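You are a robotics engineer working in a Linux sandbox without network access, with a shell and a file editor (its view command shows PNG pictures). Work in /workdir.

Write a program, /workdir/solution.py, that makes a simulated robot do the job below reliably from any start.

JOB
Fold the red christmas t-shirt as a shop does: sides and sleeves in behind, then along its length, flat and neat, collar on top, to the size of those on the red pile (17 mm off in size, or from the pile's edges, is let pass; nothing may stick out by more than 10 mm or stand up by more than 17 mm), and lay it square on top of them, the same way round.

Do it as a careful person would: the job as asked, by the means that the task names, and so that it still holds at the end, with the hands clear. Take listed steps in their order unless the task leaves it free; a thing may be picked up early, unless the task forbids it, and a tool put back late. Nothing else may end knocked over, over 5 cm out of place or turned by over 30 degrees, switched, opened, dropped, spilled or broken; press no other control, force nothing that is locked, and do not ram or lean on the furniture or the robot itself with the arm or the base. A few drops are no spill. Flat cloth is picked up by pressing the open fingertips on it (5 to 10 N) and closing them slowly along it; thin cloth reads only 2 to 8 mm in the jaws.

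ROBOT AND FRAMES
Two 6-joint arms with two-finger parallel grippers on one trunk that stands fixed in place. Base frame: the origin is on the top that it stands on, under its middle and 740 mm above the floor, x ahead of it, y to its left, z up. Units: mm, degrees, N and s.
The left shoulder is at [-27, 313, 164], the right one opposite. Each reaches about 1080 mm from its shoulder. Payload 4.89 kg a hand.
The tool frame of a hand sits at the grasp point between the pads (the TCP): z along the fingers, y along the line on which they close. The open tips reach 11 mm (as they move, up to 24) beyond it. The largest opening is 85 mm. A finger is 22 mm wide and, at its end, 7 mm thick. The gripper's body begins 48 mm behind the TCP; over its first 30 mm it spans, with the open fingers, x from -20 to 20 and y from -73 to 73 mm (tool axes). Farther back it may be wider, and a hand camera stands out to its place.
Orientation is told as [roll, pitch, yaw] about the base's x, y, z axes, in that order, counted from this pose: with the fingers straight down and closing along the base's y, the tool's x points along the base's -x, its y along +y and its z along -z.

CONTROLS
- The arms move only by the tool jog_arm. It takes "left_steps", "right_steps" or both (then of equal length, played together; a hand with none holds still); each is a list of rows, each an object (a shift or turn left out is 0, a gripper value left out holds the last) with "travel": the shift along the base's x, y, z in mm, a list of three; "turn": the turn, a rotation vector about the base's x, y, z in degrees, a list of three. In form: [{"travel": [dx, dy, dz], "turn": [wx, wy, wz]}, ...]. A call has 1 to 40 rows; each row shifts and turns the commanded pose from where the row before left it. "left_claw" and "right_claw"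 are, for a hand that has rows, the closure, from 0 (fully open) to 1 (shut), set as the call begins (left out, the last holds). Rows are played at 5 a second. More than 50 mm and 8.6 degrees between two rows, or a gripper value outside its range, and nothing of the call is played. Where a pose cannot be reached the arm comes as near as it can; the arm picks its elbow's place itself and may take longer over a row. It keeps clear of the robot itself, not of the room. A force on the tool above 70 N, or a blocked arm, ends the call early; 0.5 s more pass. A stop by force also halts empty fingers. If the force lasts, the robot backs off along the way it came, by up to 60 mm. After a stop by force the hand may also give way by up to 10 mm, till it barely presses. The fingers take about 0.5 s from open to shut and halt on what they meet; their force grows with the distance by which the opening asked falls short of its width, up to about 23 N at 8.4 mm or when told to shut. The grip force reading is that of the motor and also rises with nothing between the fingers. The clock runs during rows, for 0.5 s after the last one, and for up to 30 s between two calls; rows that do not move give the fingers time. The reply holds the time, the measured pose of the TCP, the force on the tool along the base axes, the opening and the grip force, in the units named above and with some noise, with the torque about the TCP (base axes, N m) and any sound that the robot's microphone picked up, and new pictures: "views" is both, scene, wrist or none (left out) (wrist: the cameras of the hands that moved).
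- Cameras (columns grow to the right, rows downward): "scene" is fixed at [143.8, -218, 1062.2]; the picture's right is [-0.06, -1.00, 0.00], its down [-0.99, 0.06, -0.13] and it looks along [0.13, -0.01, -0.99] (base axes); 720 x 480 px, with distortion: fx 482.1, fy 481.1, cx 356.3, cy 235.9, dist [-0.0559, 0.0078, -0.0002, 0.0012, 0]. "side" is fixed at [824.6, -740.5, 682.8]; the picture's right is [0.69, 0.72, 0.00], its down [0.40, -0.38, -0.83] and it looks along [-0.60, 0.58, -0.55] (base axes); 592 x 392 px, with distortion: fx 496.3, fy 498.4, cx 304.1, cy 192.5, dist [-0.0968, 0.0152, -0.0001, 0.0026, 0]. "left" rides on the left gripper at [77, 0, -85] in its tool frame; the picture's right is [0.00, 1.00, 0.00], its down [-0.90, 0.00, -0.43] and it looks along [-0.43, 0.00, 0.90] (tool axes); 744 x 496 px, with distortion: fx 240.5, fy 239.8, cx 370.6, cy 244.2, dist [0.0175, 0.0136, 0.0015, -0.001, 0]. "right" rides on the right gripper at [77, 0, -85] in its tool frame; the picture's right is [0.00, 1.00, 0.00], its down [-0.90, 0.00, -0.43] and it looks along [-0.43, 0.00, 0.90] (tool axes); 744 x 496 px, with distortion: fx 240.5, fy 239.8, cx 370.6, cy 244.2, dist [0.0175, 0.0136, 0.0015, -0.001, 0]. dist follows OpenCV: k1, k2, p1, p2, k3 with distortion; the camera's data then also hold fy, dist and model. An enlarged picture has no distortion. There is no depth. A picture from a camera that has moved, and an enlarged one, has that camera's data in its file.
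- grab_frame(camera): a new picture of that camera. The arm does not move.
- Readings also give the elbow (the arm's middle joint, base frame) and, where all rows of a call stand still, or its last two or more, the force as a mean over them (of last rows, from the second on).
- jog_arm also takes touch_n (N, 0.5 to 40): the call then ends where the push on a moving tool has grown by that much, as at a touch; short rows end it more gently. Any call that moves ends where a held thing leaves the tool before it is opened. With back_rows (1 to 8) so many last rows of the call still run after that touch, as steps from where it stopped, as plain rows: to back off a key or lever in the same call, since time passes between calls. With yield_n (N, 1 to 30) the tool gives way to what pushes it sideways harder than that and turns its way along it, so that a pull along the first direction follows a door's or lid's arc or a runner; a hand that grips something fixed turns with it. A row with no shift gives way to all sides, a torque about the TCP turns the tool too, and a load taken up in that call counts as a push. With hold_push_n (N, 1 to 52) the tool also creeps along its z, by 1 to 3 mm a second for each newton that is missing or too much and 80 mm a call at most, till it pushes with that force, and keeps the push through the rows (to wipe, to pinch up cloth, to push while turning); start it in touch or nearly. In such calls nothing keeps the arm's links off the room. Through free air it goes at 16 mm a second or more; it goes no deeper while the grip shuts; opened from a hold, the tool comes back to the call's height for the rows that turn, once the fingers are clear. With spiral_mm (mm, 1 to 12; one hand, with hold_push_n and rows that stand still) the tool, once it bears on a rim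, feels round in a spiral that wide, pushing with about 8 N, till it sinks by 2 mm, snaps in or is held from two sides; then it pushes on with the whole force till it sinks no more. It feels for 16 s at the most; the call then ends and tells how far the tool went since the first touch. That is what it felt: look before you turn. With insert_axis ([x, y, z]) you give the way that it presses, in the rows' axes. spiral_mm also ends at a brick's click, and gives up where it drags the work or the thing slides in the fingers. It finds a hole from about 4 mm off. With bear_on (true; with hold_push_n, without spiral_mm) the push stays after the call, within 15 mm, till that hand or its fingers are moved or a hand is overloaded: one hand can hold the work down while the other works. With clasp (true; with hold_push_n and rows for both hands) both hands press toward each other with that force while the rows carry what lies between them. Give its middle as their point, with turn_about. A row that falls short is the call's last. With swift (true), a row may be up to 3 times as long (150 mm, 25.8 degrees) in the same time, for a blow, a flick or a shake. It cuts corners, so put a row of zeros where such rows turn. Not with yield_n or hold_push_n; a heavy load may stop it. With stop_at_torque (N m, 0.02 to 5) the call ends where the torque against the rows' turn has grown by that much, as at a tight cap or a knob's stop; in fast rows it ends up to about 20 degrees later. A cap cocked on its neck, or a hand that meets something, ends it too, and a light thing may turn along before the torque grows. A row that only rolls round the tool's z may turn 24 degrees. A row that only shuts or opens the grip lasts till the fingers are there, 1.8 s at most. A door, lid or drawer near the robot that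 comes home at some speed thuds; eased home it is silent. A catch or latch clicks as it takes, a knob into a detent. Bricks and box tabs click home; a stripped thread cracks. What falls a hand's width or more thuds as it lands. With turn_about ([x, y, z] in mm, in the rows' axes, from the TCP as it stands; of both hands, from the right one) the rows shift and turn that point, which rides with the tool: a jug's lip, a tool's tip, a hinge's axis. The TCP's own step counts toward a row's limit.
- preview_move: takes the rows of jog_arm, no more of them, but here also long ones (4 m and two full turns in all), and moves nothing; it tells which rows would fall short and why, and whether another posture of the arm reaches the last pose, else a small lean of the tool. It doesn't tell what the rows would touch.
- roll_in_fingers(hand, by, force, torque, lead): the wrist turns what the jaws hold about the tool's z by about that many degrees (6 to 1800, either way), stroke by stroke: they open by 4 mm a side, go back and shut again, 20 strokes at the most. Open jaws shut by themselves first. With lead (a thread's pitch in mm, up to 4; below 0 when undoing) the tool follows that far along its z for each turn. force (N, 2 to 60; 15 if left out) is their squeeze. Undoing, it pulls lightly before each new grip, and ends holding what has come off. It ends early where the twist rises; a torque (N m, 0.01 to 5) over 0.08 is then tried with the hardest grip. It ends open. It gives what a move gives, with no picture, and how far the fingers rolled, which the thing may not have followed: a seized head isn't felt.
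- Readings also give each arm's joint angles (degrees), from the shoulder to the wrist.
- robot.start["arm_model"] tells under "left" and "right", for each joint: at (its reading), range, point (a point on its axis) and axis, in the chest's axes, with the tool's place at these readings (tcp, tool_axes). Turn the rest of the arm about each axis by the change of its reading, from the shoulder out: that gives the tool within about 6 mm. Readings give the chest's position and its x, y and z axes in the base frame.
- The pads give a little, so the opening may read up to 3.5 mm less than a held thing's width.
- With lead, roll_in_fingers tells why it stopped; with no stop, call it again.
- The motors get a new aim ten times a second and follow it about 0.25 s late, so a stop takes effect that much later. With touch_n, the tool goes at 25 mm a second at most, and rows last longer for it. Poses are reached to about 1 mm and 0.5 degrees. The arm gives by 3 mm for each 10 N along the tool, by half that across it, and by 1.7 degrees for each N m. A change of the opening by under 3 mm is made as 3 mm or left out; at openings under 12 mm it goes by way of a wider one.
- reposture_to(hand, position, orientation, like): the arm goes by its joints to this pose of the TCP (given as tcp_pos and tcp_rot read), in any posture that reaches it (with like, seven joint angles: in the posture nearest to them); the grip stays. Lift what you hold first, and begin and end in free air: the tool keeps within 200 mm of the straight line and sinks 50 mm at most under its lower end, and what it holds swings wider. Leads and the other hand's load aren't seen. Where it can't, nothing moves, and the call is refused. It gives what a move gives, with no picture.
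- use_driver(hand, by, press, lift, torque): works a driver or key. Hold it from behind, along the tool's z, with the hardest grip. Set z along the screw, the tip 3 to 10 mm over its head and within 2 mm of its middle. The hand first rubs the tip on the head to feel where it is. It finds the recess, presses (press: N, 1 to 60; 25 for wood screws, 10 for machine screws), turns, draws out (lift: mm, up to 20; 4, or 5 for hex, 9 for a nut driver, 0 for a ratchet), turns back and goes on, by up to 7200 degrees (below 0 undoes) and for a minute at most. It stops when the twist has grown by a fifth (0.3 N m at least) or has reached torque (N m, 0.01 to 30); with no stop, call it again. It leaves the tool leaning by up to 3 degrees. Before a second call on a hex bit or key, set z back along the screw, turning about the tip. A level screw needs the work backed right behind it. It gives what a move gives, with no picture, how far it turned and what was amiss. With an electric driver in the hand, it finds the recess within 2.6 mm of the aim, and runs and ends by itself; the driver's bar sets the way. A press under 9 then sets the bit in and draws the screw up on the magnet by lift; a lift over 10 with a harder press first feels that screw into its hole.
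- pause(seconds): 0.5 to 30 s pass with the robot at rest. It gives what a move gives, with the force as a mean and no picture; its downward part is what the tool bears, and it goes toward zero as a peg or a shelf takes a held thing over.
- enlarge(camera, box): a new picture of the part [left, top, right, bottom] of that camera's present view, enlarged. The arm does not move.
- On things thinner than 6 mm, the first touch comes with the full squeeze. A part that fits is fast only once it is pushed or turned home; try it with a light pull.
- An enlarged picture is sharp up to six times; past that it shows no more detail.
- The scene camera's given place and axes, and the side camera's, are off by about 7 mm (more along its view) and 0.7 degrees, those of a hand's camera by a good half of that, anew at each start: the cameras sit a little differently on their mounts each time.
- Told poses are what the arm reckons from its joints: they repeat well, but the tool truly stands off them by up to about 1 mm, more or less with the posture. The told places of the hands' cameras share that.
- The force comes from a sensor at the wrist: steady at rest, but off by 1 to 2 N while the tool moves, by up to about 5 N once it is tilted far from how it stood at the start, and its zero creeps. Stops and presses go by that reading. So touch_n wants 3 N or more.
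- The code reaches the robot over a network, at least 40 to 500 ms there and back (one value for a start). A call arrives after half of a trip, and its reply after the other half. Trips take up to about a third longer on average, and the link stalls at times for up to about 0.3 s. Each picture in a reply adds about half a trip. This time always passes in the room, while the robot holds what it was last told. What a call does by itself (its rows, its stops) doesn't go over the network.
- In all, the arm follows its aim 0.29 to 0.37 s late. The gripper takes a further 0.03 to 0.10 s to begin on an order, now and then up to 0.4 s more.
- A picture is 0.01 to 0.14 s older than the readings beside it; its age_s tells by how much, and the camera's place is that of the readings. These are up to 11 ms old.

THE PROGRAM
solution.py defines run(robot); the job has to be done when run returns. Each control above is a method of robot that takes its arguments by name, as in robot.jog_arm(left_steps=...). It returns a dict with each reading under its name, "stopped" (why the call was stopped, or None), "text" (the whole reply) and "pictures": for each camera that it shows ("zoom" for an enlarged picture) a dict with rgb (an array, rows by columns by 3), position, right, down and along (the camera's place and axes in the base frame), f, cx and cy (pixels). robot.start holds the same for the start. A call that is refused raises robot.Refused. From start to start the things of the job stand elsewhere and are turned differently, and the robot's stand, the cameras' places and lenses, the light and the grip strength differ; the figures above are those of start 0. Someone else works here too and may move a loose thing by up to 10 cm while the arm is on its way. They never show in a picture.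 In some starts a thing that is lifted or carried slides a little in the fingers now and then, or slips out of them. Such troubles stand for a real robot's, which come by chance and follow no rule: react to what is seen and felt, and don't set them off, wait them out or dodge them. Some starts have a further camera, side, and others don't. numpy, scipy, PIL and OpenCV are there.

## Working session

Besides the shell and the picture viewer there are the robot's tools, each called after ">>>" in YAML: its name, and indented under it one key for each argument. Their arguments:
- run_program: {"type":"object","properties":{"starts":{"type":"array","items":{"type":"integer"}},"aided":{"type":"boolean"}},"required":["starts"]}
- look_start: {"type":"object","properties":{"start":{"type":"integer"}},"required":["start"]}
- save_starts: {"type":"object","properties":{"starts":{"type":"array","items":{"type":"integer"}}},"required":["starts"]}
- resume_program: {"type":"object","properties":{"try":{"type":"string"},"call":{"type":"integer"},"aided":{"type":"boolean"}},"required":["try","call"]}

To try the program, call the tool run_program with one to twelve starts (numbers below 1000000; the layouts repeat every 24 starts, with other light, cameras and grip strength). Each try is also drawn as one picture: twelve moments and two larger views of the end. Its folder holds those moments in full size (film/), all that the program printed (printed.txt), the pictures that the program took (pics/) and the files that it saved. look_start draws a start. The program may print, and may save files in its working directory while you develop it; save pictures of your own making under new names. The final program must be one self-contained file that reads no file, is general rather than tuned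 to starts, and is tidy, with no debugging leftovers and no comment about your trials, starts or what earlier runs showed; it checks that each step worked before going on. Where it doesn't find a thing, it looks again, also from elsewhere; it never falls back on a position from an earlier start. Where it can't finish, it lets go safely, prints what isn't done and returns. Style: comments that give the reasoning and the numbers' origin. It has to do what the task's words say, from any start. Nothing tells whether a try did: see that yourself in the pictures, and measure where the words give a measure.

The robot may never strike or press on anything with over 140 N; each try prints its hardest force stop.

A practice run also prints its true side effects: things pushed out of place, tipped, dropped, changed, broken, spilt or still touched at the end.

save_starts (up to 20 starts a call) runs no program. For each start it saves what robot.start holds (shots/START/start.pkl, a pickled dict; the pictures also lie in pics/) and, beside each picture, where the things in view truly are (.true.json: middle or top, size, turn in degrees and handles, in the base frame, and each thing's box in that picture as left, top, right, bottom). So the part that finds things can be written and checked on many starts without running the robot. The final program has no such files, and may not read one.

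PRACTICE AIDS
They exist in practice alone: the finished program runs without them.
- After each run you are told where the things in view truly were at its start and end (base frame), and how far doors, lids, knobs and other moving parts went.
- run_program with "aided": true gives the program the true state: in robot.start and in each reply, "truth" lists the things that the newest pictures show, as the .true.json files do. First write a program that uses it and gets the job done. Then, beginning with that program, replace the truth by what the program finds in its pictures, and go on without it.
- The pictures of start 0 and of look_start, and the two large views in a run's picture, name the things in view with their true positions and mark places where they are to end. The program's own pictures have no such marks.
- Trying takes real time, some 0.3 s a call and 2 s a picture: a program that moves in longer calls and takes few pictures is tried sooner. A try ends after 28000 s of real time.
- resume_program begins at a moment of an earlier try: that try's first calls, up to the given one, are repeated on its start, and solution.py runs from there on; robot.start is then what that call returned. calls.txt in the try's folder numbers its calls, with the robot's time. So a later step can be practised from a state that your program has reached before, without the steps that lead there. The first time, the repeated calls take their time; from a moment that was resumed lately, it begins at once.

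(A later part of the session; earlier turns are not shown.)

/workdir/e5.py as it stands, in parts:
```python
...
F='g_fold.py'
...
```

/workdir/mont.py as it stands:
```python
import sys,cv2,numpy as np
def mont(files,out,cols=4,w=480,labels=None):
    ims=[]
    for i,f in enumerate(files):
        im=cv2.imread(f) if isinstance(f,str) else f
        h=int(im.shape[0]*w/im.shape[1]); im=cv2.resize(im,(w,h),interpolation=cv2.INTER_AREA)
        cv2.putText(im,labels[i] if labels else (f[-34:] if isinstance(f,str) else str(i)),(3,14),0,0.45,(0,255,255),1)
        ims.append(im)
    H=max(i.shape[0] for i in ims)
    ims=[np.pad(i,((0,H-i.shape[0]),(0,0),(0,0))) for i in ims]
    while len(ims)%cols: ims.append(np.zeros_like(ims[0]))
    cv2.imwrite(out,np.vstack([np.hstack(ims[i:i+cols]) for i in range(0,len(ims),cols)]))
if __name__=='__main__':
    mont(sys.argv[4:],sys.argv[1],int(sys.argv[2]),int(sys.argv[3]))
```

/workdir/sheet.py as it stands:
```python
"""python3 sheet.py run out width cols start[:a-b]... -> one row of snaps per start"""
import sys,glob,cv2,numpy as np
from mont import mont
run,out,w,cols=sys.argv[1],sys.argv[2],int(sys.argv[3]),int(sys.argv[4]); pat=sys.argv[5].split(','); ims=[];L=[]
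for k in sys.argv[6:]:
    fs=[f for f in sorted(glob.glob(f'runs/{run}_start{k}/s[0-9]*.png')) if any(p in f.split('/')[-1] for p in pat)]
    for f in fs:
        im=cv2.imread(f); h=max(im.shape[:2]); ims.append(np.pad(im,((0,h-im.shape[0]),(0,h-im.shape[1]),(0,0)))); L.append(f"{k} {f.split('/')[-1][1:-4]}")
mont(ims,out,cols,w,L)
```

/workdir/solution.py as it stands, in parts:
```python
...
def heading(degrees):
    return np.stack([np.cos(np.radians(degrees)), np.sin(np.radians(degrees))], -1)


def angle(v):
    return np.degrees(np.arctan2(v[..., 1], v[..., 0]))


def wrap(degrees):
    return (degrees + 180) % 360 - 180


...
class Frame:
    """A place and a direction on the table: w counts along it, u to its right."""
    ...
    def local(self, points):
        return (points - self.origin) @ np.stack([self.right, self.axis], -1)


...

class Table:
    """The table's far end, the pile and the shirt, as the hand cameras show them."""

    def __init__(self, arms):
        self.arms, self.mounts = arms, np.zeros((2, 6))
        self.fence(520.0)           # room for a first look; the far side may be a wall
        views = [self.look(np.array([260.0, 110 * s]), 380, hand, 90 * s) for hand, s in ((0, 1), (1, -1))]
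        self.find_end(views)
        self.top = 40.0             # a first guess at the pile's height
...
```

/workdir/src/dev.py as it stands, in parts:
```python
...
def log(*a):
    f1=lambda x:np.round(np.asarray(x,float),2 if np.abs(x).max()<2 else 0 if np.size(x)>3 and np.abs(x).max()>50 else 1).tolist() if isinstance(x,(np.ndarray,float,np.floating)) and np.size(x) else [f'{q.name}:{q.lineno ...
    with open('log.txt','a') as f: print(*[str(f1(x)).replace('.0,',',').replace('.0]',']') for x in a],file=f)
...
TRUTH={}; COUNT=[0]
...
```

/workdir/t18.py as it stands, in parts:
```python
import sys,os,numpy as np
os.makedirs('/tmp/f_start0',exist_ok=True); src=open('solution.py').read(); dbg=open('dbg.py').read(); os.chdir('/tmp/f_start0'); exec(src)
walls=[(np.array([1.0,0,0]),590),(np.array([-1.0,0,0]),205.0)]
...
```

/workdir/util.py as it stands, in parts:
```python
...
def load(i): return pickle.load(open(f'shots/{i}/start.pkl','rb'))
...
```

>>> run_program:
  starts: [24,25,26,28,29,31,32,37,38,40,43,46]
  aided: true

```text
start 24: the program ran to its end; ended at 433 s after 255 calls; force stops 0; side effects: none; picture: runs/027_start24/film.png
truly, at the start (base frame, mm): red christmas t-shirt middle [228.0, -138.0, 26.0], its own corners (two of the hem, then the upper outer ends) [[211.0, -130.0, 1.0], [241.0, -189.0, 1.0], [260.0, -227.0, 5.0], [167.0, -60.0, 1.0]], the middle of its top edge [220.0, -252.0, 1.0], 24% lying open
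truly, at the end (base frame, mm): red christmas t-shirt middle [304.0, -142.0, 35.0], its own corners (two of the hem, then the upper outer ends) [[305.0, -85.0, 56.0], [237.0, -129.0, 16.0], [246.0, -99.0, 8.0], [282.0, -110.0, 15.0]], the middle of its top edge [333.0, -93.0, 71.0], 17% lying open; folded red t-shirt middle [128.0, 219.0, 31.0], turned 116.0 degrees; folded red t-shirt middle [121.0, 214.0, 10.0], turned 114.0 degrees
Trying again: the fingers did not catch the cloth
Trouble: the shirt's tail is not to be seen

start 25: the program ran to its end; ended at 500 s after 272 calls; force stops 0; side effects: none; picture: runs/027_start25/film.png
truly, at the start (base frame, mm): red christmas t-shirt middle [124.0, -143.0, 26.0], its own corners (two of the hem, then the upper outer ends) [[105.0, -142.0, 1.0], [155.0, -186.0, 1.0], [187.0, -214.0, 5.0], [39.0, -93.0, 1.0]], the middle of its top edge [160.0, -252.0, 1.0], 24% lying open; folded red t-shirt middle [194.0, 184.0, 31.0], turned 114.0 degrees; folded red t-shirt middle [186.0, 177.0, 10.0], turned 111.0 degrees
truly, at the end (base frame, mm): red christmas t-shirt middle [307.0, -176.0, 30.0], its own corners (two of the hem, then the upper outer ends) [[317.0, -124.0, 92.0], [194.0, -146.0, 9.0], [262.0, -102.0, 1.0], [317.0, -179.0, 67.0]], the middle of its top edge [330.0, -127.0, 75.0], 18% lying open; folded red t-shirt middle [194.0, 184.0, 31.0], turned 114.0 degrees; folded red t-shirt middle [186.0, 177.0, 10.0], turned 111.0 degrees
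Trouble: the shirt's tail is not to be seen

start 26: the program ran to its end; ended at 500 s after 304 calls; force stops 0; side effects: none; picture: runs/027_start26/film.png
truly, at the start (base frame, mm): red christmas t-shirt middle [160.0, -120.0, 26.0], its own corners (two of the hem, then the upper outer ends) [[141.0, -122.0, 1.0], [196.0, -160.0, 1.0], [231.0, -183.0, 5.0], [69.0, -82.0, 1.0]], the middle of its top edge [209.0, -225.0, 1.0], 24% lying open
truly, at the end (base frame, mm): red christmas t-shirt middle [294.0, -192.0, 1.0], its own corners (two of the hem, then the upper outer ends) [[421.0, 51.0, 2.0], [117.0, 15.0, 10.0], [115.0, -343.0, 4.0], [459.0, -273.0, -89.0]], the middle of its top edge [310.0, -388.0, 2.0], 90% lying open; folded red t-shirt middle [264.0, 175.0, 31.0], turned 86.0 degrees; folded red t-shirt middle [254.0, 176.0, 10.0], turned 83.0 degrees

start 28: the program ran to its end; ended at 473 s after 271 calls; force stops 0; side effects: none; picture: runs/027_start28/film.png
truly, at the start (base frame, mm): red christmas t-shirt middle [137.0, -179.0, 26.0], its own corners (two of the hem, then the upper outer ends) [[121.0, -167.0, 1.0], [138.0, -232.0, 1.0], [149.0, -273.0, 5.0], [94.0, -90.0, 1.0]], the middle of its top edge [105.0, -289.0, 1.0], 24% lying open; folded red t-shirt middle [217.0, 195.0, 31.0], turned 62.0 degrees; folded red t-shirt middle [208.0, 191.0, 10.0], turned 59.0 degrees
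truly, at the end (base frame, mm): red christmas t-shirt middle [206.0, -189.0, 7.0], its own corners (two of the hem, then the upper outer ends) [[76.0, 47.0, 16.0], [267.0, 28.0, 15.0], [317.0, -316.0, 23.0], [97.0, -313.0, 23.0]], the middle of its top edge [212.0, -387.0, 2.0], 73% lying open
Trying again: the shirt's tail is not to be seen
Trouble: the first fold lies too far from its line

start 29: the program ran to its end; ended at 443 s after 280 calls; force stops 0; side effects: none; picture: runs/027_start29/film.png
truly, at the start (base frame, mm): red christmas t-shirt middle [250.0, 126.0, 26.0], its own corners (two of the hem, then the upper outer ends) [[265.0, 114.0, 1.0], [252.0, 180.0, 1.0], [244.0, 221.0, 5.0], [288.0, 35.0, 1.0]], the middle of its top edge [289.0, 235.0, 1.0], 24% lying open
truly, at the end (base frame, mm): red christmas t-shirt middle [323.0, 156.0, 33.0], its own corners (two of the hem, then the upper outer ends) [[350.0, 110.0, 74.0], [398.0, 89.0, 13.0], [352.0, 88.0, 6.0], [349.0, 169.0, 75.0]], the middle of its top edge [329.0, 105.0, 78.0], 16% lying open; folded red t-shirt middle [216.0, -218.0, 10.0], turned -66.0 degrees; folded red t-shirt middle [209.0, -223.0, 31.0], turned -64.0 degrees
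Trying again: the fingers did not catch the cloth
Trouble: the shirt's tail is not to be seen

start 31: the program ran to its end; ended at 376 s after 221 calls; force stops 0; side effects: none; picture: runs/027_start31/film.png
truly, at the start (base frame, mm): red christmas t-shirt middle [176.0, -181.0, 26.0], its own corners (two of the hem, then the upper outer ends) [[158.0, -178.0, 1.0], [201.0, -229.0, 1.0], [228.0, -261.0, 5.0], [99.0, -120.0, 1.0]], the middle of its top edge [196.0, -295.0, 1.0], 24% lying open; folded red t-shirt middle [218.0, 152.0, 31.0], turned 65.0 degrees; folded red t-shirt middle [209.0, 148.0, 10.0], turned 62.0 degrees
truly, at the end (base frame, mm): red christmas t-shirt middle [220.0, 153.0, 56.0], its own corners (two of the hem, then the upper outer ends) [[144.0, 183.0, 55.0], [145.0, 200.0, 60.0], [203.0, 206.0, 53.0], [161.0, 145.0, 52.0]], the middle of its top edge [157.0, 164.0, 80.0], 23% lying open; folded red t-shirt middle [218.0, 152.0, 31.0], turned 65.0 degrees; folded red t-shirt middle [209.0, 148.0, 10.0], turned 62.0 degrees
Trying again: the fingers did not catch the cloth

start 32: the program ran to its end; ended at 530 s after 315 calls; force stops 0; side effects: none; picture: runs/027_start32/film.png
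truly, at the start (base frame, mm): red christmas t-shirt middle [227.0, 110.0, 26.0], its own corners (two of the hem, then the upper outer ends) [[243.0, 100.0, 1.0], [221.0, 163.0, 1.0], [206.0, 203.0, 5.0], [278.0, 25.0, 1.0]], the middle of its top edge [248.0, 223.0, 1.0], 24% lying open
truly, at the end (base frame, mm): red christmas t-shirt middle [328.0, 130.0, 35.0], its own corners (two of the hem, then the upper outer ends) [[322.0, 96.0, 84.0], [353.0, 221.0, 4.0], [366.0, 94.0, 1.0], [352.0, 113.0, 70.0]], the middle of its top edge [354.0, 81.0, 72.0], 17% lying open; folded red t-shirt middle [145.0, -207.0, 31.0], turned -95.0 degrees; folded red t-shirt middle [155.0, -209.0, 10.0], turned -98.0 degrees
Trouble: the shirt's tail is not to be seen

start 37: the program ran to its end; ended at 518 s after 303 calls; force stops 1, the hardest at 70 N; side effects: none; picture: runs/027_start37/film.png
truly, at the start (base frame, mm): red christmas t-shirt middle [123.0, 162.0, 26.0], its own corners (two of the hem, then the upper outer ends) [[139.0, 152.0, 1.0], [116.0, 215.0, 1.0], [101.0, 254.0, 5.0], [175.0, 78.0, 1.0]], the middle of its top edge [143.0, 275.0, 1.0], 24% lying open; folded red t-shirt middle [176.0, -175.0, 31.0], turned -72.0 degrees; folded red t-shirt middle [185.0, -165.0, 10.0], turned -74.0 degrees
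truly, at the end (base frame, mm): red christmas t-shirt middle [176.0, -179.0, 55.0], its own corners (two of the hem, then the upper outer ends) [[240.0, -121.0, 51.0], [275.0, -173.0, 51.0], [198.0, -163.0, 65.0], [175.0, -144.0, 63.0]], the middle of its top edge [263.0, -133.0, 46.0], 26% lying open; folded red t-shirt middle [176.0, -175.0, 31.0], turned -72.0 degrees; folded red t-shirt middle [185.0, -165.0, 10.0], turned -74.0 degrees
Trouble: a move ended early: stopped in row 1 (left hand): the force on the tool passed its limit at 70 N (the readings are from after the stop); the commanded pose is now the measured one
Trying again: the fingers did not catch the cloth

start 38: the program ran to its end; ended at 343 s after 219 calls; force stops 0; side effects: none; picture: runs/027_start38/film.png
truly, at the start (base frame, mm): red christmas t-shirt middle [238.0, 142.0, 26.0], its own corners (two of the hem, then the upper outer ends) [[257.0, 142.0, 1.0], [204.0, 183.0, 1.0], [170.0, 208.0, 5.0], [327.0, 99.0, 1.0]], the middle of its top edge [194.0, 248.0, 1.0], 24% lying open
truly, at the end (base frame, mm): red christmas t-shirt middle [248.0, -275.0, 54.0], its own corners (two of the hem, then the upper outer ends) [[340.0, -201.0, 55.0], [342.0, -265.0, 52.0], [302.0, -317.0, 51.0], [246.0, -233.0, 53.0]], the middle of its top edge [334.0, -240.0, 48.0], 27% lying open; folded red t-shirt middle [251.0, -272.0, 31.0], turned -74.0 degrees; folded red t-shirt middle [261.0, -261.0, 10.0], turned -76.0 degrees

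start 40: the program ran to its end; ended at 459 s after 239 calls; force stops 0; side effects: none; picture: runs/027_start40/film.png
truly, at the start (base frame, mm): red christmas t-shirt middle [257.0, 42.0, 26.0], its own corners (two of the hem, then the upper outer ends) [[276.0, 43.0, 1.0], [222.0, 82.0, 1.0], [187.0, 106.0, 5.0], [347.0, 2.0, 1.0]], the middle of its top edge [210.0, 147.0, 1.0], 24% lying open
truly, at the end (base frame, mm): red christmas t-shirt middle [336.0, 72.0, 31.0], its own corners (two of the hem, then the upper outer ends) [[312.0, 40.0, 83.0], [366.0, -6.0, 21.0], [347.0, 19.0, 12.0], [352.0, 53.0, 53.0]], the middle of its top edge [322.0, 25.0, 56.0], 17% lying open; folded red t-shirt middle [267.0, -276.0, 31.0], turned -99.0 degrees; folded red t-shirt middle [277.0, -279.0, 10.0], turned -101.0 degrees
Trying again: the fingers did not catch the cloth
Trouble: the shirt's tail is not to be seen

start 43: the program ran to its end; ended at 490 s after 311 calls; force stops 0; side effects: xmas tee is still touched; picture: runs/027_start43/film.png
truly, at the start (base frame, mm): red christmas t-shirt middle [165.0, -84.0, 26.0], its own corners (two of the hem, then the upper outer ends) [[148.0, -74.0, 1.0], [172.0, -137.0, 1.0], [187.0, -176.0, 5.0], [112.0, 0.0, 1.0]], the middle of its top edge [146.0, -197.0, 1.0], 24% lying open; folded red t-shirt middle [297.0, 217.0, 31.0], turned 88.0 degrees; folded red t-shirt middle [287.0, 216.0, 10.0], turned 85.0 degrees
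truly, at the end (base frame, mm): red christmas t-shirt middle [325.0, -140.0, -1.0], its own corners (two of the hem, then the upper outer ends) [[165.0, 13.0, 11.0], [430.0, 85.0, 64.0], [451.0, -171.0, -110.0], [191.0, -311.0, 18.0]], the middle of its top edge [381.0, -334.0, 8.0], 82% lying open; folded red t-shirt middle [297.0, 217.0, 31.0], turned 88.0 degrees; folded red t-shirt middle [287.0, 216.0, 10.0], turned 85.0 degrees

start 46: the program ran to its end; ended at 476 s after 271 calls; force stops 0; side effects: xmas tee is still touched; picture: runs/027_start46/film.png
truly, at the start (base frame, mm): red christmas t-shirt middle [158.0, 199.0, 26.0], its own corners (two of the hem, then the upper outer ends) [[172.0, 186.0, 1.0], [164.0, 253.0, 1.0], [158.0, 294.0, 5.0], [190.0, 106.0, 1.0]], the middle of its top edge [203.0, 305.0, 1.0], 24% lying open
truly, at the end (base frame, mm): red christmas t-shirt middle [282.0, 130.0, 14.0], its own corners (two of the hem, then the upper outer ends) [[248.0, -59.0, 10.0], [243.0, -47.0, 13.0], [368.0, 192.0, 10.0], [394.0, 206.0, 1.0]], the middle of its top edge [274.0, 272.0, 25.0], 36% lying open; folded red t-shirt middle [135.0, -223.0, 10.0], turned -107.0 degrees; folded red t-shirt middle [126.0, -223.0, 31.0], turned -105.0 degrees
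Trying again: the fingers did not catch the cloth
```

```bash
cd /workdir; cat > rep.sh <<'E'
r=$1; shift; for k in "$@"; do echo "== $k"; grep -E "^(${PAT:-strip|packet|behind|inspect|TRUTH|nudge|TROUBLE|EXC})" runs/${r}_start$k/log.txt | sed -E 's/^(strip [^]]*\]).*/\1/; s/^(packet [^]]*\] [^]]*\] [^]]*\]).*/\1/; s/ pile err.*//; s/^(TROUBLE.{50}).*/\1/' | cut -c1-150; done
E
sh rep.sh 027 24 25 26 28 29 31 32 37 38 40 43 46; python3 sheet.py 027 v/m.png 250 8 final,zheld 24 25 26 29 31 32 37 38 40 43 46
```

```text
== 24
strip [182.9, 449.3]
packet [187.4, 228.9] [-91.3, 88.2] 0.9 [-90.8, 89.6]
packet [183.6, 230.1] [-89.5, 91.5] 1.0 [-89.6, 90.7]
TROUBLE the fingers did not catch the cloth ['lay:1722', 
packet [185.3, 219.5] [-88.8, 90.9] 0.93 [-87.1, 93.6]
behind [0, 0] [7.6, 4.8]
behind [0, 0] [7.6, 4.8]
inspect [-1.5, -1.6, 25.8, 26.2] [[18, 3.1]] [209.6, 233.6] [8.2, 16.1] 5.6
TRUTH corners [[-64, -71], [107, -63], [53, 111], [-81, 125]] thick 52.0 neck [9.1, 75.7]
nudge [-13.6, -13.9]
inspect [2.9, -1.1, 19.9, 24.2] [[12.3, -5.4]] [202, 229] [2.4, 14.5] 7.4
TRUTH corners [[-69, -77], [103, -68], [50, 111], [-86, 120]] thick 46.0 neck [-2.5, 72.4]
TROUBLE the shirt's tail is not to be seen ['take_from_pi
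== 25
strip [177.9, 440.3]
packet [178.5, 224.9] [-87.8, 87.7] 0.93 [-87.4, 85.3]
behind [0.1, 0] [7, 4.8]
behind [0, 0] [7, 4.8]
inspect [-0.1, -1.3, 18, 6] [[18, -4.2]] [195.7, 219.6] [9.6, 2.5] 1.5
TRUTH corners [[-66, -77], [102, -84], [69, 110], [-92, 101]] thick 50.0 neck [-3.3, 83.6]
nudge [-13, -5.3]
inspect [1.2, -1.2, 15.3, 6] [[8.7, -9.1]] [191.5, 219.4] [7.2, 2.1] 1.87
TRUTH corners [[-70, -81], [99, -85], [68, 110], [-94, 102]] thick 40.0 neck [-8.2, 82.5]
TROUBLE the shirt's tail is not to be seen ['take_from_pi
== 26
strip [183.3, 440.5]
packet [189.1, 227.5] [-94, 93.1] 0.93 [-89.6, 91.6]
behind [0, 0] [6.8, 4.8]
behind [0, 0] [6.8, 4.8]
inspect [41, -1.5, 8, 9.9] [[-14.8, 8.6]] [226.2, 226] [-14.3, 3.2] 3.5
TRUTH corners [[-85, -87], [89, -79], [85, 112], [-135, 71]] thick 48.0 neck [-36.6, 92.7]
nudge [16.5, -5.7]
inspect [33.7, -1.5, 14.8, 7] [[-1.21, 0.97]] [226.5, 222.5] [-6.8, 1.8] 3.5
TRUTH corners [[93, -85], [93, 110], [-129, 65], [-78, -89]] thick 41.0 neck [-21.5, 91.7]
== 28
TROUBLE the shirt's tail is not to be seen ['lay_by_tail:
TROUBLE the first fold lies too far from its line ['job:1
== 29
strip [188.3, 432.6]
packet [189.4, 230.7] [-91.6, 94.6] 0.96 [-88.6, 81.8]
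TROUBLE the fingers did not catch the cloth ['lay:1722', 
packet [187.7, 229.7] [-91.6, 93] 0.96 [-88.7, 81.5]
behind [0, 0] [5.7, 6.5]
behind [0, 0] [5.2, 6.5]
inspect [-2.6, -1.2, 24.1, -1.5] [[29.5, -19.1]] [193.7, 216.2] [8.4, 5.3] 6.1
TRUTH corners [[-61, -96], [106, -83], [76, 103], [-89, 90]] thick 54.0 neck [10.8, 79.3]
nudge [-13.4, 0.1]
inspect [-1, -2.7, 21, -1.4] [[20.9, -14.3]] [190.8, 214.8] [8.4, 5.3] 5.0
TRUTH corners [[-68, -96], [109, -78], [75, 105], [-92, 93]] thick 40.0 neck [5.9, 82.8]
TROUBLE the shirt's tail is not to be seen ['take_from_pi
== 31
strip [167.2, 434.2]
packet [171.4, 228.4] [-85, 76.3] 0.96 [-80.1, 75.8]
packet [169.4, 230.5] [-84.3, 78.9] 0.96 [-80.2, 76.1]
TROUBLE the fingers did not catch the cloth ['lay:1722', 
packet [171.7, 220.5] [-83, 81.4] 0.87 [-79.1, 75.9]
behind [0, 0] [6.8, 4.8]
behind [0, 0] [6.8, 4.8]
inspect [-4.7, -1.4, 0.5, 9.1] [[-6.5, 6.6]] [174, 223.4] [2.6, 4.1] 1.31
TRUTH corners [[86, -80], [68, 111], [-64, 107], [-77, -71]] thick 53.0 neck [-12.3, 57.2]
nudge [-6.3, -12.5]
inspect [-4.6, -1.4, -2.1, 6.5] [[-9.2, -5]] [174.1, 220.8] [2.7, 2.7] 1.44
TRUTH corners [[84, -82], [67, 111], [-76, 97], [-78, -78]] thick 49.0 neck [-14.9, 60.4]
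== 32
strip [180.6, 436.2]
packet [186.3, 229.9] [-86.2, 93] 0.95 [-85.4, 82.1]
behind [0.19, 0] [6.5, 4.1]
behind [0, 0] [6.5, 4.1]
inspect [3.1, -5.5, 11.1, 13.7] [[40.8, 8.2]] [191.9, 224.8] [6.7, 8.5] 3.2
TRUTH corners [[-33, -91], [92, -45], [75, 121], [-96, 90]] thick 62.0 neck [17.3, 111.9]
nudge [-4, -9.6]
inspect [6.4, -7.2, 9.6, 9] [[31.8, 8.1]] [192.2, 214.8] [5.3, 7.4] 4.6
TRUTH corners [[-42, -93], [92, -50], [64, 121], [-100, 84]] thick 50.0 neck [13.6, 108.6]
TROUBLE the shirt's tail is not to be seen ['take_from_pi
== 37
TROUBLE a move ended early: stopped in row 1 (left hand):
strip [184.3, 434.3]
packet [190.6, 230.3] [-94.7, 89.7] 1.0 [-91.6, 86.4]
packet [191, 230.9] [-93.4, 90.7] 1.0 [-89.7, 88.6]
TROUBLE the fingers did not catch the cloth ['lay:1722', 
packet [190.7, 229] [-93.5, 91.7] 1.0 [-90.5, 89.1]
behind [0, 0] [5.7, 8.1]
behind [0, 0] [5.7, 8.1]
inspect [2.8, -2.6, 14.4, -1.1] [[11, 1.1]] [186.8, 213.3] [5.9, 3.2] 3.6
TRUTH corners [[-64, -102], [106, -80], [80, 107], [-91, 94]] thick 43.0 neck [-9.6, 96.7]
nudge [-13.9, -1.7]
inspect [4.7, -2.1, 11.1, -1.9] [[4.1, 4.3]] [186.2, 211.4] [3.3, 3] 3.1
TRUTH corners [[-66, -104], [102, -80], [80, 107], [-94, 92]] thick 43.0 neck [-13.1, 95.7]
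== 38
strip [182, 446]
packet [187.1, 227.4] [-93.5, 93.4] 1.0 [-89.8, 91.7]
behind [0.33, 0] [4.3, 5.9]
behind [0, 0] [4.3, 5.9]
inspect [3.4, 0.6, 10.5, -1.3] [[11.8, -11.3]] [187.1, 219.6] [3.5, 2.6] 3.2
TRUTH corners [[-78, -106], [97, -88], [81, 107], [-89, 107]] thick 40.0 neck [0.5, 85.2]
nudge [-13.5, 3.7]
inspect [10, 1, 7.1, -1.6] [[6.1, -7.2]] [191, 218.5] [0.3, 3.2] 4.4
TRUTH corners [[-78, -106], [94, -88], [81, 108], [-93, 105]] thick 36.0 neck [-7.9, 88.6]
== 40
strip [183.7, 443]
packet [188.3, 231.9] [-94.1, 91.1] 1.0 [-90.3, 87.2]
TROUBLE the fingers did not catch the cloth ['lay:1722', 
packet [191.6, 226] [-95.1, 91.1] 0.97 [-90.2, 87.3]
behind [0, 0] [5.3, 7.1]
behind [0, 0] [5.3, 7.1]
inspect [0.8, -6.9, 33.8, 11.3] [[28.8, -1.1]] [208.7, 211.7] [9.3, 11.1] 8.2
TRUTH corners [[-65, -75], [120, -70], [63, 124], [-95, 97]] thick 53.0 neck [12, 77.8]
nudge [-16.5, -9.1]
inspect [2.8, -6.9, 28.9, 11.1] [[17.5, -7]] [203.9, 212.3] [8.8, 9.7] 7.0
TRUTH corners [[-68, -81], [116, -73], [62, 123], [-96, 96]] thick 49.0 neck [2.8, 78.4]
TROUBLE the shirt's tail is not to be seen ['take_from_pi
== 43
strip [182.6, 447.6]
packet [187.6, 227.4] [-92.4, 87.8] 0.97 [-92.4, 89.9]
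behind [0, 0] [6.5, 4.6]
behind [0, 0] [6.5, 4.6]
inspect [36, -1.3, 4.9, 19.6] [[-21, 22.2]] [221.7, 235] [-15.4, 10.5] 0.11
TRUTH corners [[-87, -93], [83, -62], [87, 102], [-134, 83]] thick 53.0 neck [-47.9, 110.4]
nudge [15.6, -10.5]
inspect [34.6, -1.4, 7.8, 15.6] [[-7.5, 14.1]] [223.2, 230.9] [-13.3, 8.5] 0.06
TRUTH corners [[-81, -96], [85, -70], [96, 96], [-125, 83]] thick 46.0 neck [-35.7, 106.8]
== 46
strip [176.3, 426.5]
packet [178.8, 236.6] [-82.7, 87.3] 1.0 [-82.2, 87.1]
TROUBLE the fingers did not catch the cloth ['lay:1722', 
packet [179.2, 234.7] [-85, 88.7] 1.0 [-85.9, 83.4]
behind [0.14, 0] [6.8, 4.3]
behind [0, 0] [6.8, 4.3]
inspect [14.2, 1.6, 11.7, 11.1] [[40.4, 17.2]] [202.9, 239.8] [-2.2, 5.4] -2.2
TRUTH corners [[83, -54], [95, 116], [-87, 84], [-105, -52]] thick 57.0 neck [27, 111.8]
nudge [3.7, -13.5]
```

View /workdir/v/m.png

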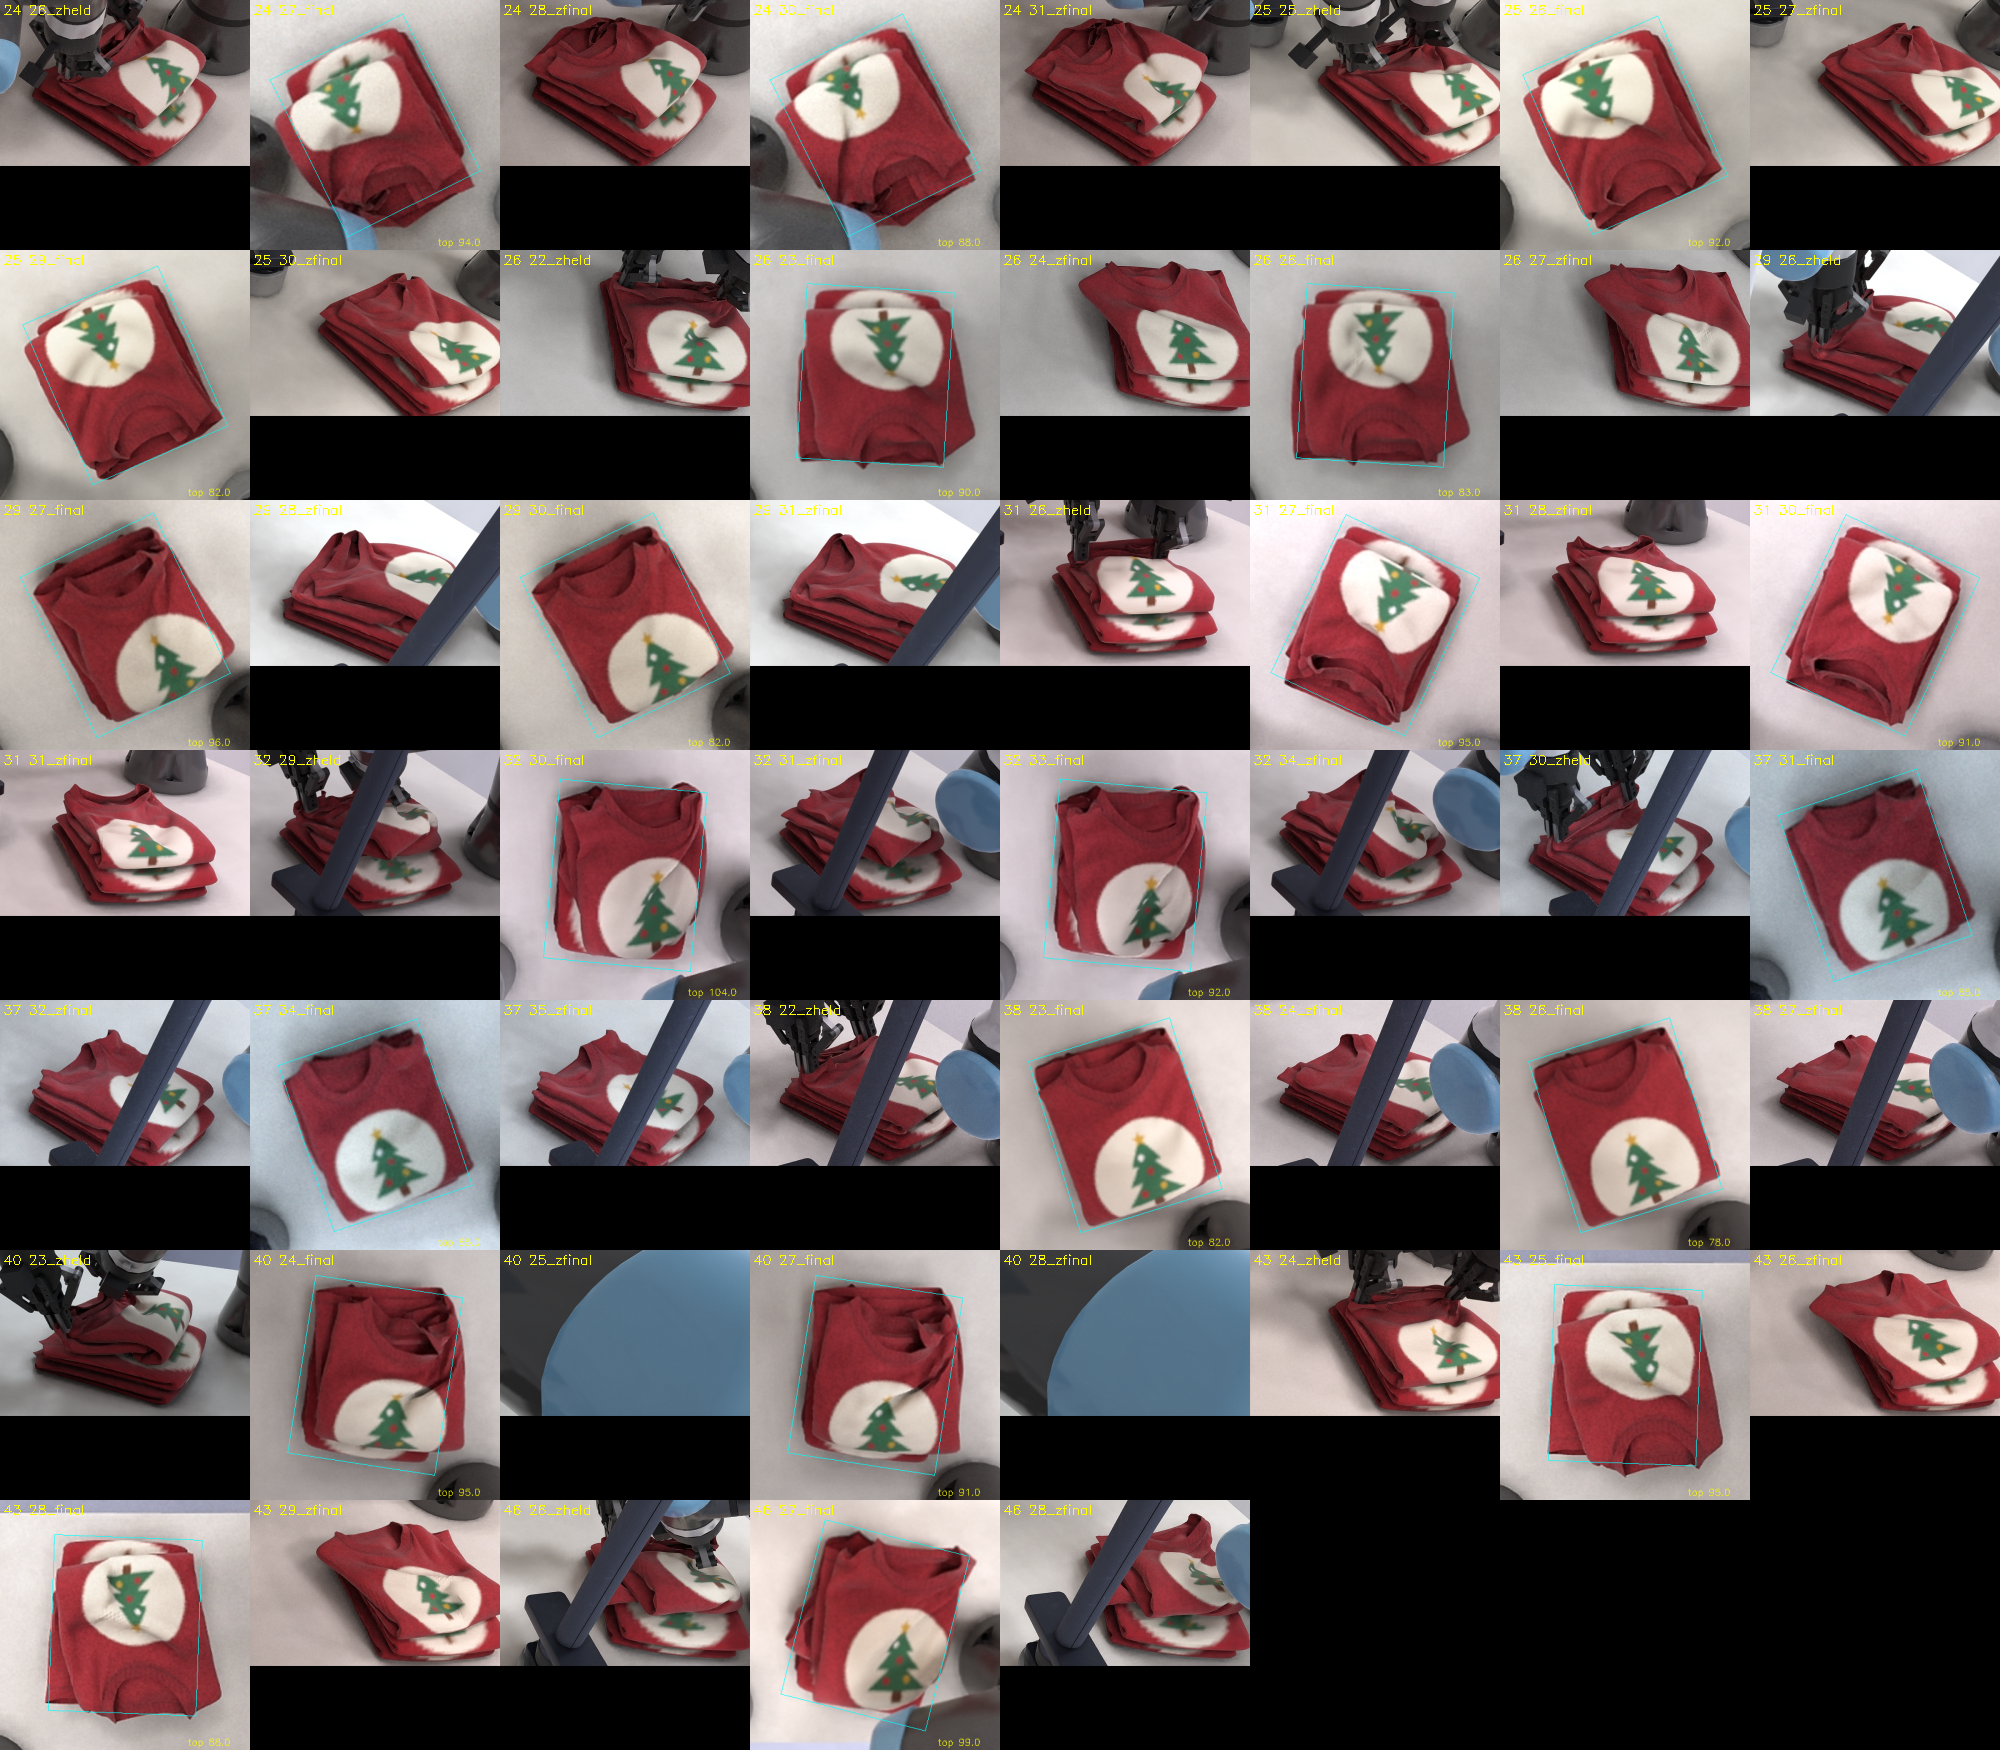

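```bash
cd /workdir; cat > t22.py <<'E'
import sys,re,ast,numpy as np,pickle
src=open('solution.py').read(); import os; os.chdir('/tmp/f_start0'); exec(src[:src.index('class Table')]); os.chdir('/workdir')
run=sys.argv[1]
for k in sys.argv[2:]:
    L=open(f'runs/{run}_start{k}/log.txt').read().split('\n'); T=pickle.load(open(f'runs/{run}_start{k}/table.pkl','rb'))
    pf=Frame(T['pile'][0].mean(0),T['pile'][1]); j=[i for i,l in enumerate(L) if l.startswith('inspect')][0]; i=max(i for i,l in enumerate(L[:j]) if l.startswith('carry'))
    print('==',k,'pile',pf.origin.round(),round(float(angle(pf.axis))),'top',round(T['top']),L[i][:16])
    out=[]
    for a,b in zip(L[i:j],L[i+1:j+1]):
        m=re.findall(r'\| (\[[^]]*\]) F(\[[^]]*\]) ([0-9.]+)/',a)
        if len(m)==2 and re.match(r'   (lay/carry|carry/pinch|carry/release)',a):
            s=''
            for p,f,g in m:
                p=np.array(ast.literal_eval(p),float); ax=heading(p[3]+90); ax*=np.sign(ax@pf.axis) 
                s+=f"{np.r_[pf.local(p[:2]),p[2]].round().astype(int).tolist()} y{wrap(angle(ax)-angle(pf.axis)):.0f} l{pf.local(pf.origin+p[4:6]).round().astype(int).tolist()} F{ast.literal_eval(f)[2]} g{g} | "
            t=re.findall(r'\[(-?[0-9.]+), (-?[0-9.]+), (-?[0-9.]+)\]',b) if b.startswith('    T') else []
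            s+=' '.join(str(np.r_[pf.local(np.array(q[:2],float)),float(q[2])].round().astype(int).tolist()) for q in t)
            out.append(s.replace(', ',','))
    print(*out[-6:],sep='\n')
E
python3 t22.py 027 25 26 32 38 40 43; grep -c "^    T" runs/027_start25/log.txt
```

```text
== 25 pile [195. 183.] -156 top 33 carry 19 14 17.7
[-372,-80,160] y66 l[-3,-10] F-1 g7.0 | [-320,45,160] y66 l[0,0] F-1 g4.8 | [-341,24,177] [-359,-37,183] [-365,-80,135] [-328,24,125] [-357,-6,167]
[-336,-96,247] y66 l[-4,-12] F-1 g7.0 | [-281,28,250] y66 l[-4,2] F-1 g4.8 | [-303,8,266] [-324,-53,271] [-329,-96,221] [-287,9,211] [-319,-22,256]
[70,-112,242] y1 l[-17,-16] F-1 g7.0 | [-68,-112,245] y-1 l[-22,3] F-2 g4.4 | [-46,-120,269] [19,-121,246] [71,-108,213] [-42,-109,211] [-6,-126,245]
[71,65,64] y-1 l[-26,-8] F1 g7.0 | [-68,68,64] y0 l[-25,-4] F-1 g4.4 | [-47,56,88] [20,57,63] [84,31,53] [-40,42,49] [-5,52,69]
[71,65,64] y-1 l[-26,-8] F0 g30.3 | [-68,68,64] y0 l[-25,-4] F-1 g30.3 | [-37,78,79] [19,72,65] [84,27,51] [-40,40,50] [-4,39,67]
[71,119,114] y-5 l[-30,-4] F0 g30.3 | [-68,123,114] y0 l[-37,-4] F-2 g30.3 | [-38,100,62] [17,81,57] [84,30,55] [-40,40,51] [-3,84,57]
== 26 pile [265. 174.] 176 top 32 carry 19 14 3.6 
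[-288,-178,160] y-81 l[0,-2] F-1 g6.8 | [-309,-37,160] y-81 l[1,-1] F-1 g4.8 | [-317,-77,177] [-298,-157,178] [-283,-172,134] [-317,-125,98] [-324,-123,174]
[-249,-173,246] y-81 l[0,-3] F-1 g6.8 | [-271,-31,246] y-81 l[0,-1] F0 g4.8 | [-278,-72,264] [-259,-152,264] [-245,-166,217] [-281,-121,185] [-289,-118,257]
[74,-113,241] y-0 l[-4,-6] F0 g6.4 | [-74,-114,241] y-0 l[0,0] F0 g4.8 | [-31,-125,257] [48,-123,254] [67,-109,207] [18,-137,176] [14,-134,247]
[73,60,70] y-0 l[-10,-16] F1 g6.4 | [-75,59,66] y-0 l[0,0] F0 g4.8 | [-33,49,84] [46,49,79] [67,46,49] [21,12,70] [14,38,75]
[73,60,70] y-0 l[-10,-16] F1 g30.4 | [-75,59,66] y-0 l[0,0] F0 g30.0 | [-31,84,74] [44,62,77] [67,40,48] [18,6,71] [13,25,71]
[73,115,120] y-0 l[-18,-28] F0 g30.4 | [-75,115,116] y-0 l[0,0] F-1 g30.0 | [-29,98,59] [42,94,65] [67,43,52] [9,28,64] [2,93,97]
== 32 pile [ 148. -206.] -5 top 35 carry 19 14 25.2
[-352,256,160] y89 l[-1,10] F-1 g6.5 | [-370,127,160] y89 l[-4,-10] F0 g4.1 | [-354,229,178] [-328,144,126] [-333,144,78] [-351,213,144] [-377,174,161]
[-311,256,250] y89 l[-3,10] F-1 g6.5 | [-315,126,266] y89 l[-7,-11] F-1 g4.1 | [-314,228,268] [-228,188,110] [-272,155,153] [-305,212,235] [-325,173,261]
[-66,-115,245] y0 l[-15,8] F-1 g6.0 | [68,-116,261] y-1 l[-21,-23] F0 g4.1 | [-38,-110,263] [-2,-32,100] [60,-64,145] [-22,-102,230] [25,-121,247]
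[-65,60,73] y-1 l[-16,7] F-1 g6.5 | [68,75,78] y0 l[-32,-31] F0 g4.1 | [-37,63,92] [-7,-38,46] [57,-19,50] [-17,63,56] [28,65,73]
[-65,60,73] y-1 l[-16,7] F-1 g30.5 | [68,75,78] y0 l[-32,-31] F-1 g30.0 | [-33,84,79] [-7,-38,45] [57,-21,48] [-15,60,52] [24,63,74]
[-65,115,123] y-2 l[-18,8] F-1 g30.5 | [69,130,128] y0 l[-37,-35] F-1 g30.0 | [-33,98,54] [-7,-38,45] [58,-20,48] [-15,61,50] [18,109,66]
== 38 pile [ 254. -271.] 17 top 35 carry 19 14 41.4
[-304,301,160] y63 l[-5,13] F0 g4.3 | [-372,175,160] y63 l[0,-4] F-1 g5.9 | [-326,288,171] [-369,217,167] [-357,188,130] [-310,265,101] [-361,239,165]
[-268,283,251] y61 l[-11,17] F0 g4.3 | [-334,155,254] y63 l[3,-2] F0 g5.9 | [-292,270,260] [-330,197,258] [-317,165,220] [-277,246,190] [-323,220,256]
[-75,-114,246] y-9 l[-25,23] F1 g4.1 | [73,-113,249] y1 l[-26,47] F1 g5.7 | [-52,-120,268] [30,-123,250] [61,-115,208] [-37,-117,184] [6,-122,259]
[-75,62,72] y-0 l[-13,6] F0 g4.1 | [72,66,73] y-0 l[-13,20] F1 g5.7 | [-48,52,87] [28,55,77] [60,32,49] [-37,3,53] [7,51,81]
[-75,62,72] y-0 l[-13,6] F1 g30.0 | [72,66,73] y-0 l[-13,20] F1 g30.5 | [-41,70,77] [24,71,70] [57,31,50] [-36,3,53] [6,40,81]
[-76,116,122] y-0 l[-13,6] F1 g30.0 | [72,120,123] y-0 l[-13,20] F0 g30.5 | [-42,103,56] [24,84,56] [58,32,51] [-37,3,53] [2,82,50]
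== 40 pile [ 269. -274.] -9 top 32 carry 19 14 56.3
[-405,112,160] y89 l[-4,12] F-1 g5.3 | [-390,-29,160] y88 l[-7,-9] F0 g7.1 | [-413,81,173] [-403,4,178] [-386,-3,151] [-401,74,131] [-412,46,167]
[-365,111,247] y89 l[-6,12] F-1 g5.3 | [-369,-28,229] y88 l[-8,-10] F-1 g7.1 | [-373,80,261] [-382,3,248] [-363,-3,221] [-363,75,214] [-382,45,245]
[-70,-113,242] y-2 l[-20,28] F-1 g5.3 | [74,-113,224] y-20 l[-50,-41] F1 g7.1 | [-44,-110,257] [32,-117,217] [60,-92,215] [-25,-103,214] [4,-123,230]
[-70,62,71] y-0 l[-15,22] F0 g5.3 | [74,43,76] y-0 l[-39,-21] F2 g6.8 | [-44,64,86] [30,36,73] [61,49,54] [-24,40,55] [3,40,80]
[-70,62,71] y-0 l[-15,22] F0 g30.4 | [74,43,76] y-0 l[-39,-21] F2 g30.1 | [-35,78,71] [31,47,66] [62,50,51] [-22,38,56] [15,42,82]
[-70,116,121] y-0 l[-15,22] F-1 g30.1 | [73,98,126] y-0 l[-39,-21] F0 g30.1 | [-37,88,58] [34,86,56] [62,51,50] [-23,39,56] [14,76,55]
== 43 pile [299. 216.] 178 top 36 carry 19 14 2.6 
[-331,-143,160] y-82 l[1,-5] F0 g6.5 | [-347,-2,160] y-82 l[1,2] F0 g4.6 | [-356,-50,177] [-336,-114,177] [-320,-134,124] [-340,-32,134] [-352,-80,174]
[-290,-138,252] y-82 l[2,-7] F0 g6.5 | [-309,3,250] y-82 l[0,3] F0 g4.6 | [-315,-44,268] [-296,-109,269] [-279,-128,213] [-302,-26,221] [-312,-74,266]
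[75,-114,247] y-0 l[3,-9] F0 g6.1 | [-71,-113,245] y-0 l[-2,3] F1 g4.6 | [-23,-127,261] [43,-117,261] [69,-104,206] [-42,-112,214] [9,-129,257]
[77,64,63] y-0 l[1,-16] F3 g6.5 | [-70,63,62] y-0 l[-1,1] F2 g4.6 | [-22,51,78] [44,62,77] [71,34,48] [-42,36,50] [10,47,75]
[77,64,63] y-0 l[1,-16] F1 g30.4 | [-70,63,62] y-0 l[-1,1] F2 g30.4 | [-15,77,72] [42,83,65] [66,25,49] [-42,35,50] [10,36,71]
[77,119,113] y-0 l[-1,-32] F0 g30.4 | [-70,118,112] y-0 l[-1,1] F0 g30.4 | [-19,98,57] [40,94,52] [67,28,53] [-54,51,51] [2,92,104]
135
```

```bash
cd /workdir; python3 sheet.py 027 v/m.png 400 5 zheld 24 25 26 31 32 37 38 40 43 46; python3 -c "
import cv2,numpy as np
m=cv2.imread('v/m.png'); m=np.concatenate([m[:270],m[400:670]]); cv2.imwrite('v/m.png',m)"; python3 sheet.py 027 v/n.png 250 8 _packet,low 26 43 32 38 | tail -1
```

```text
(no output)
```

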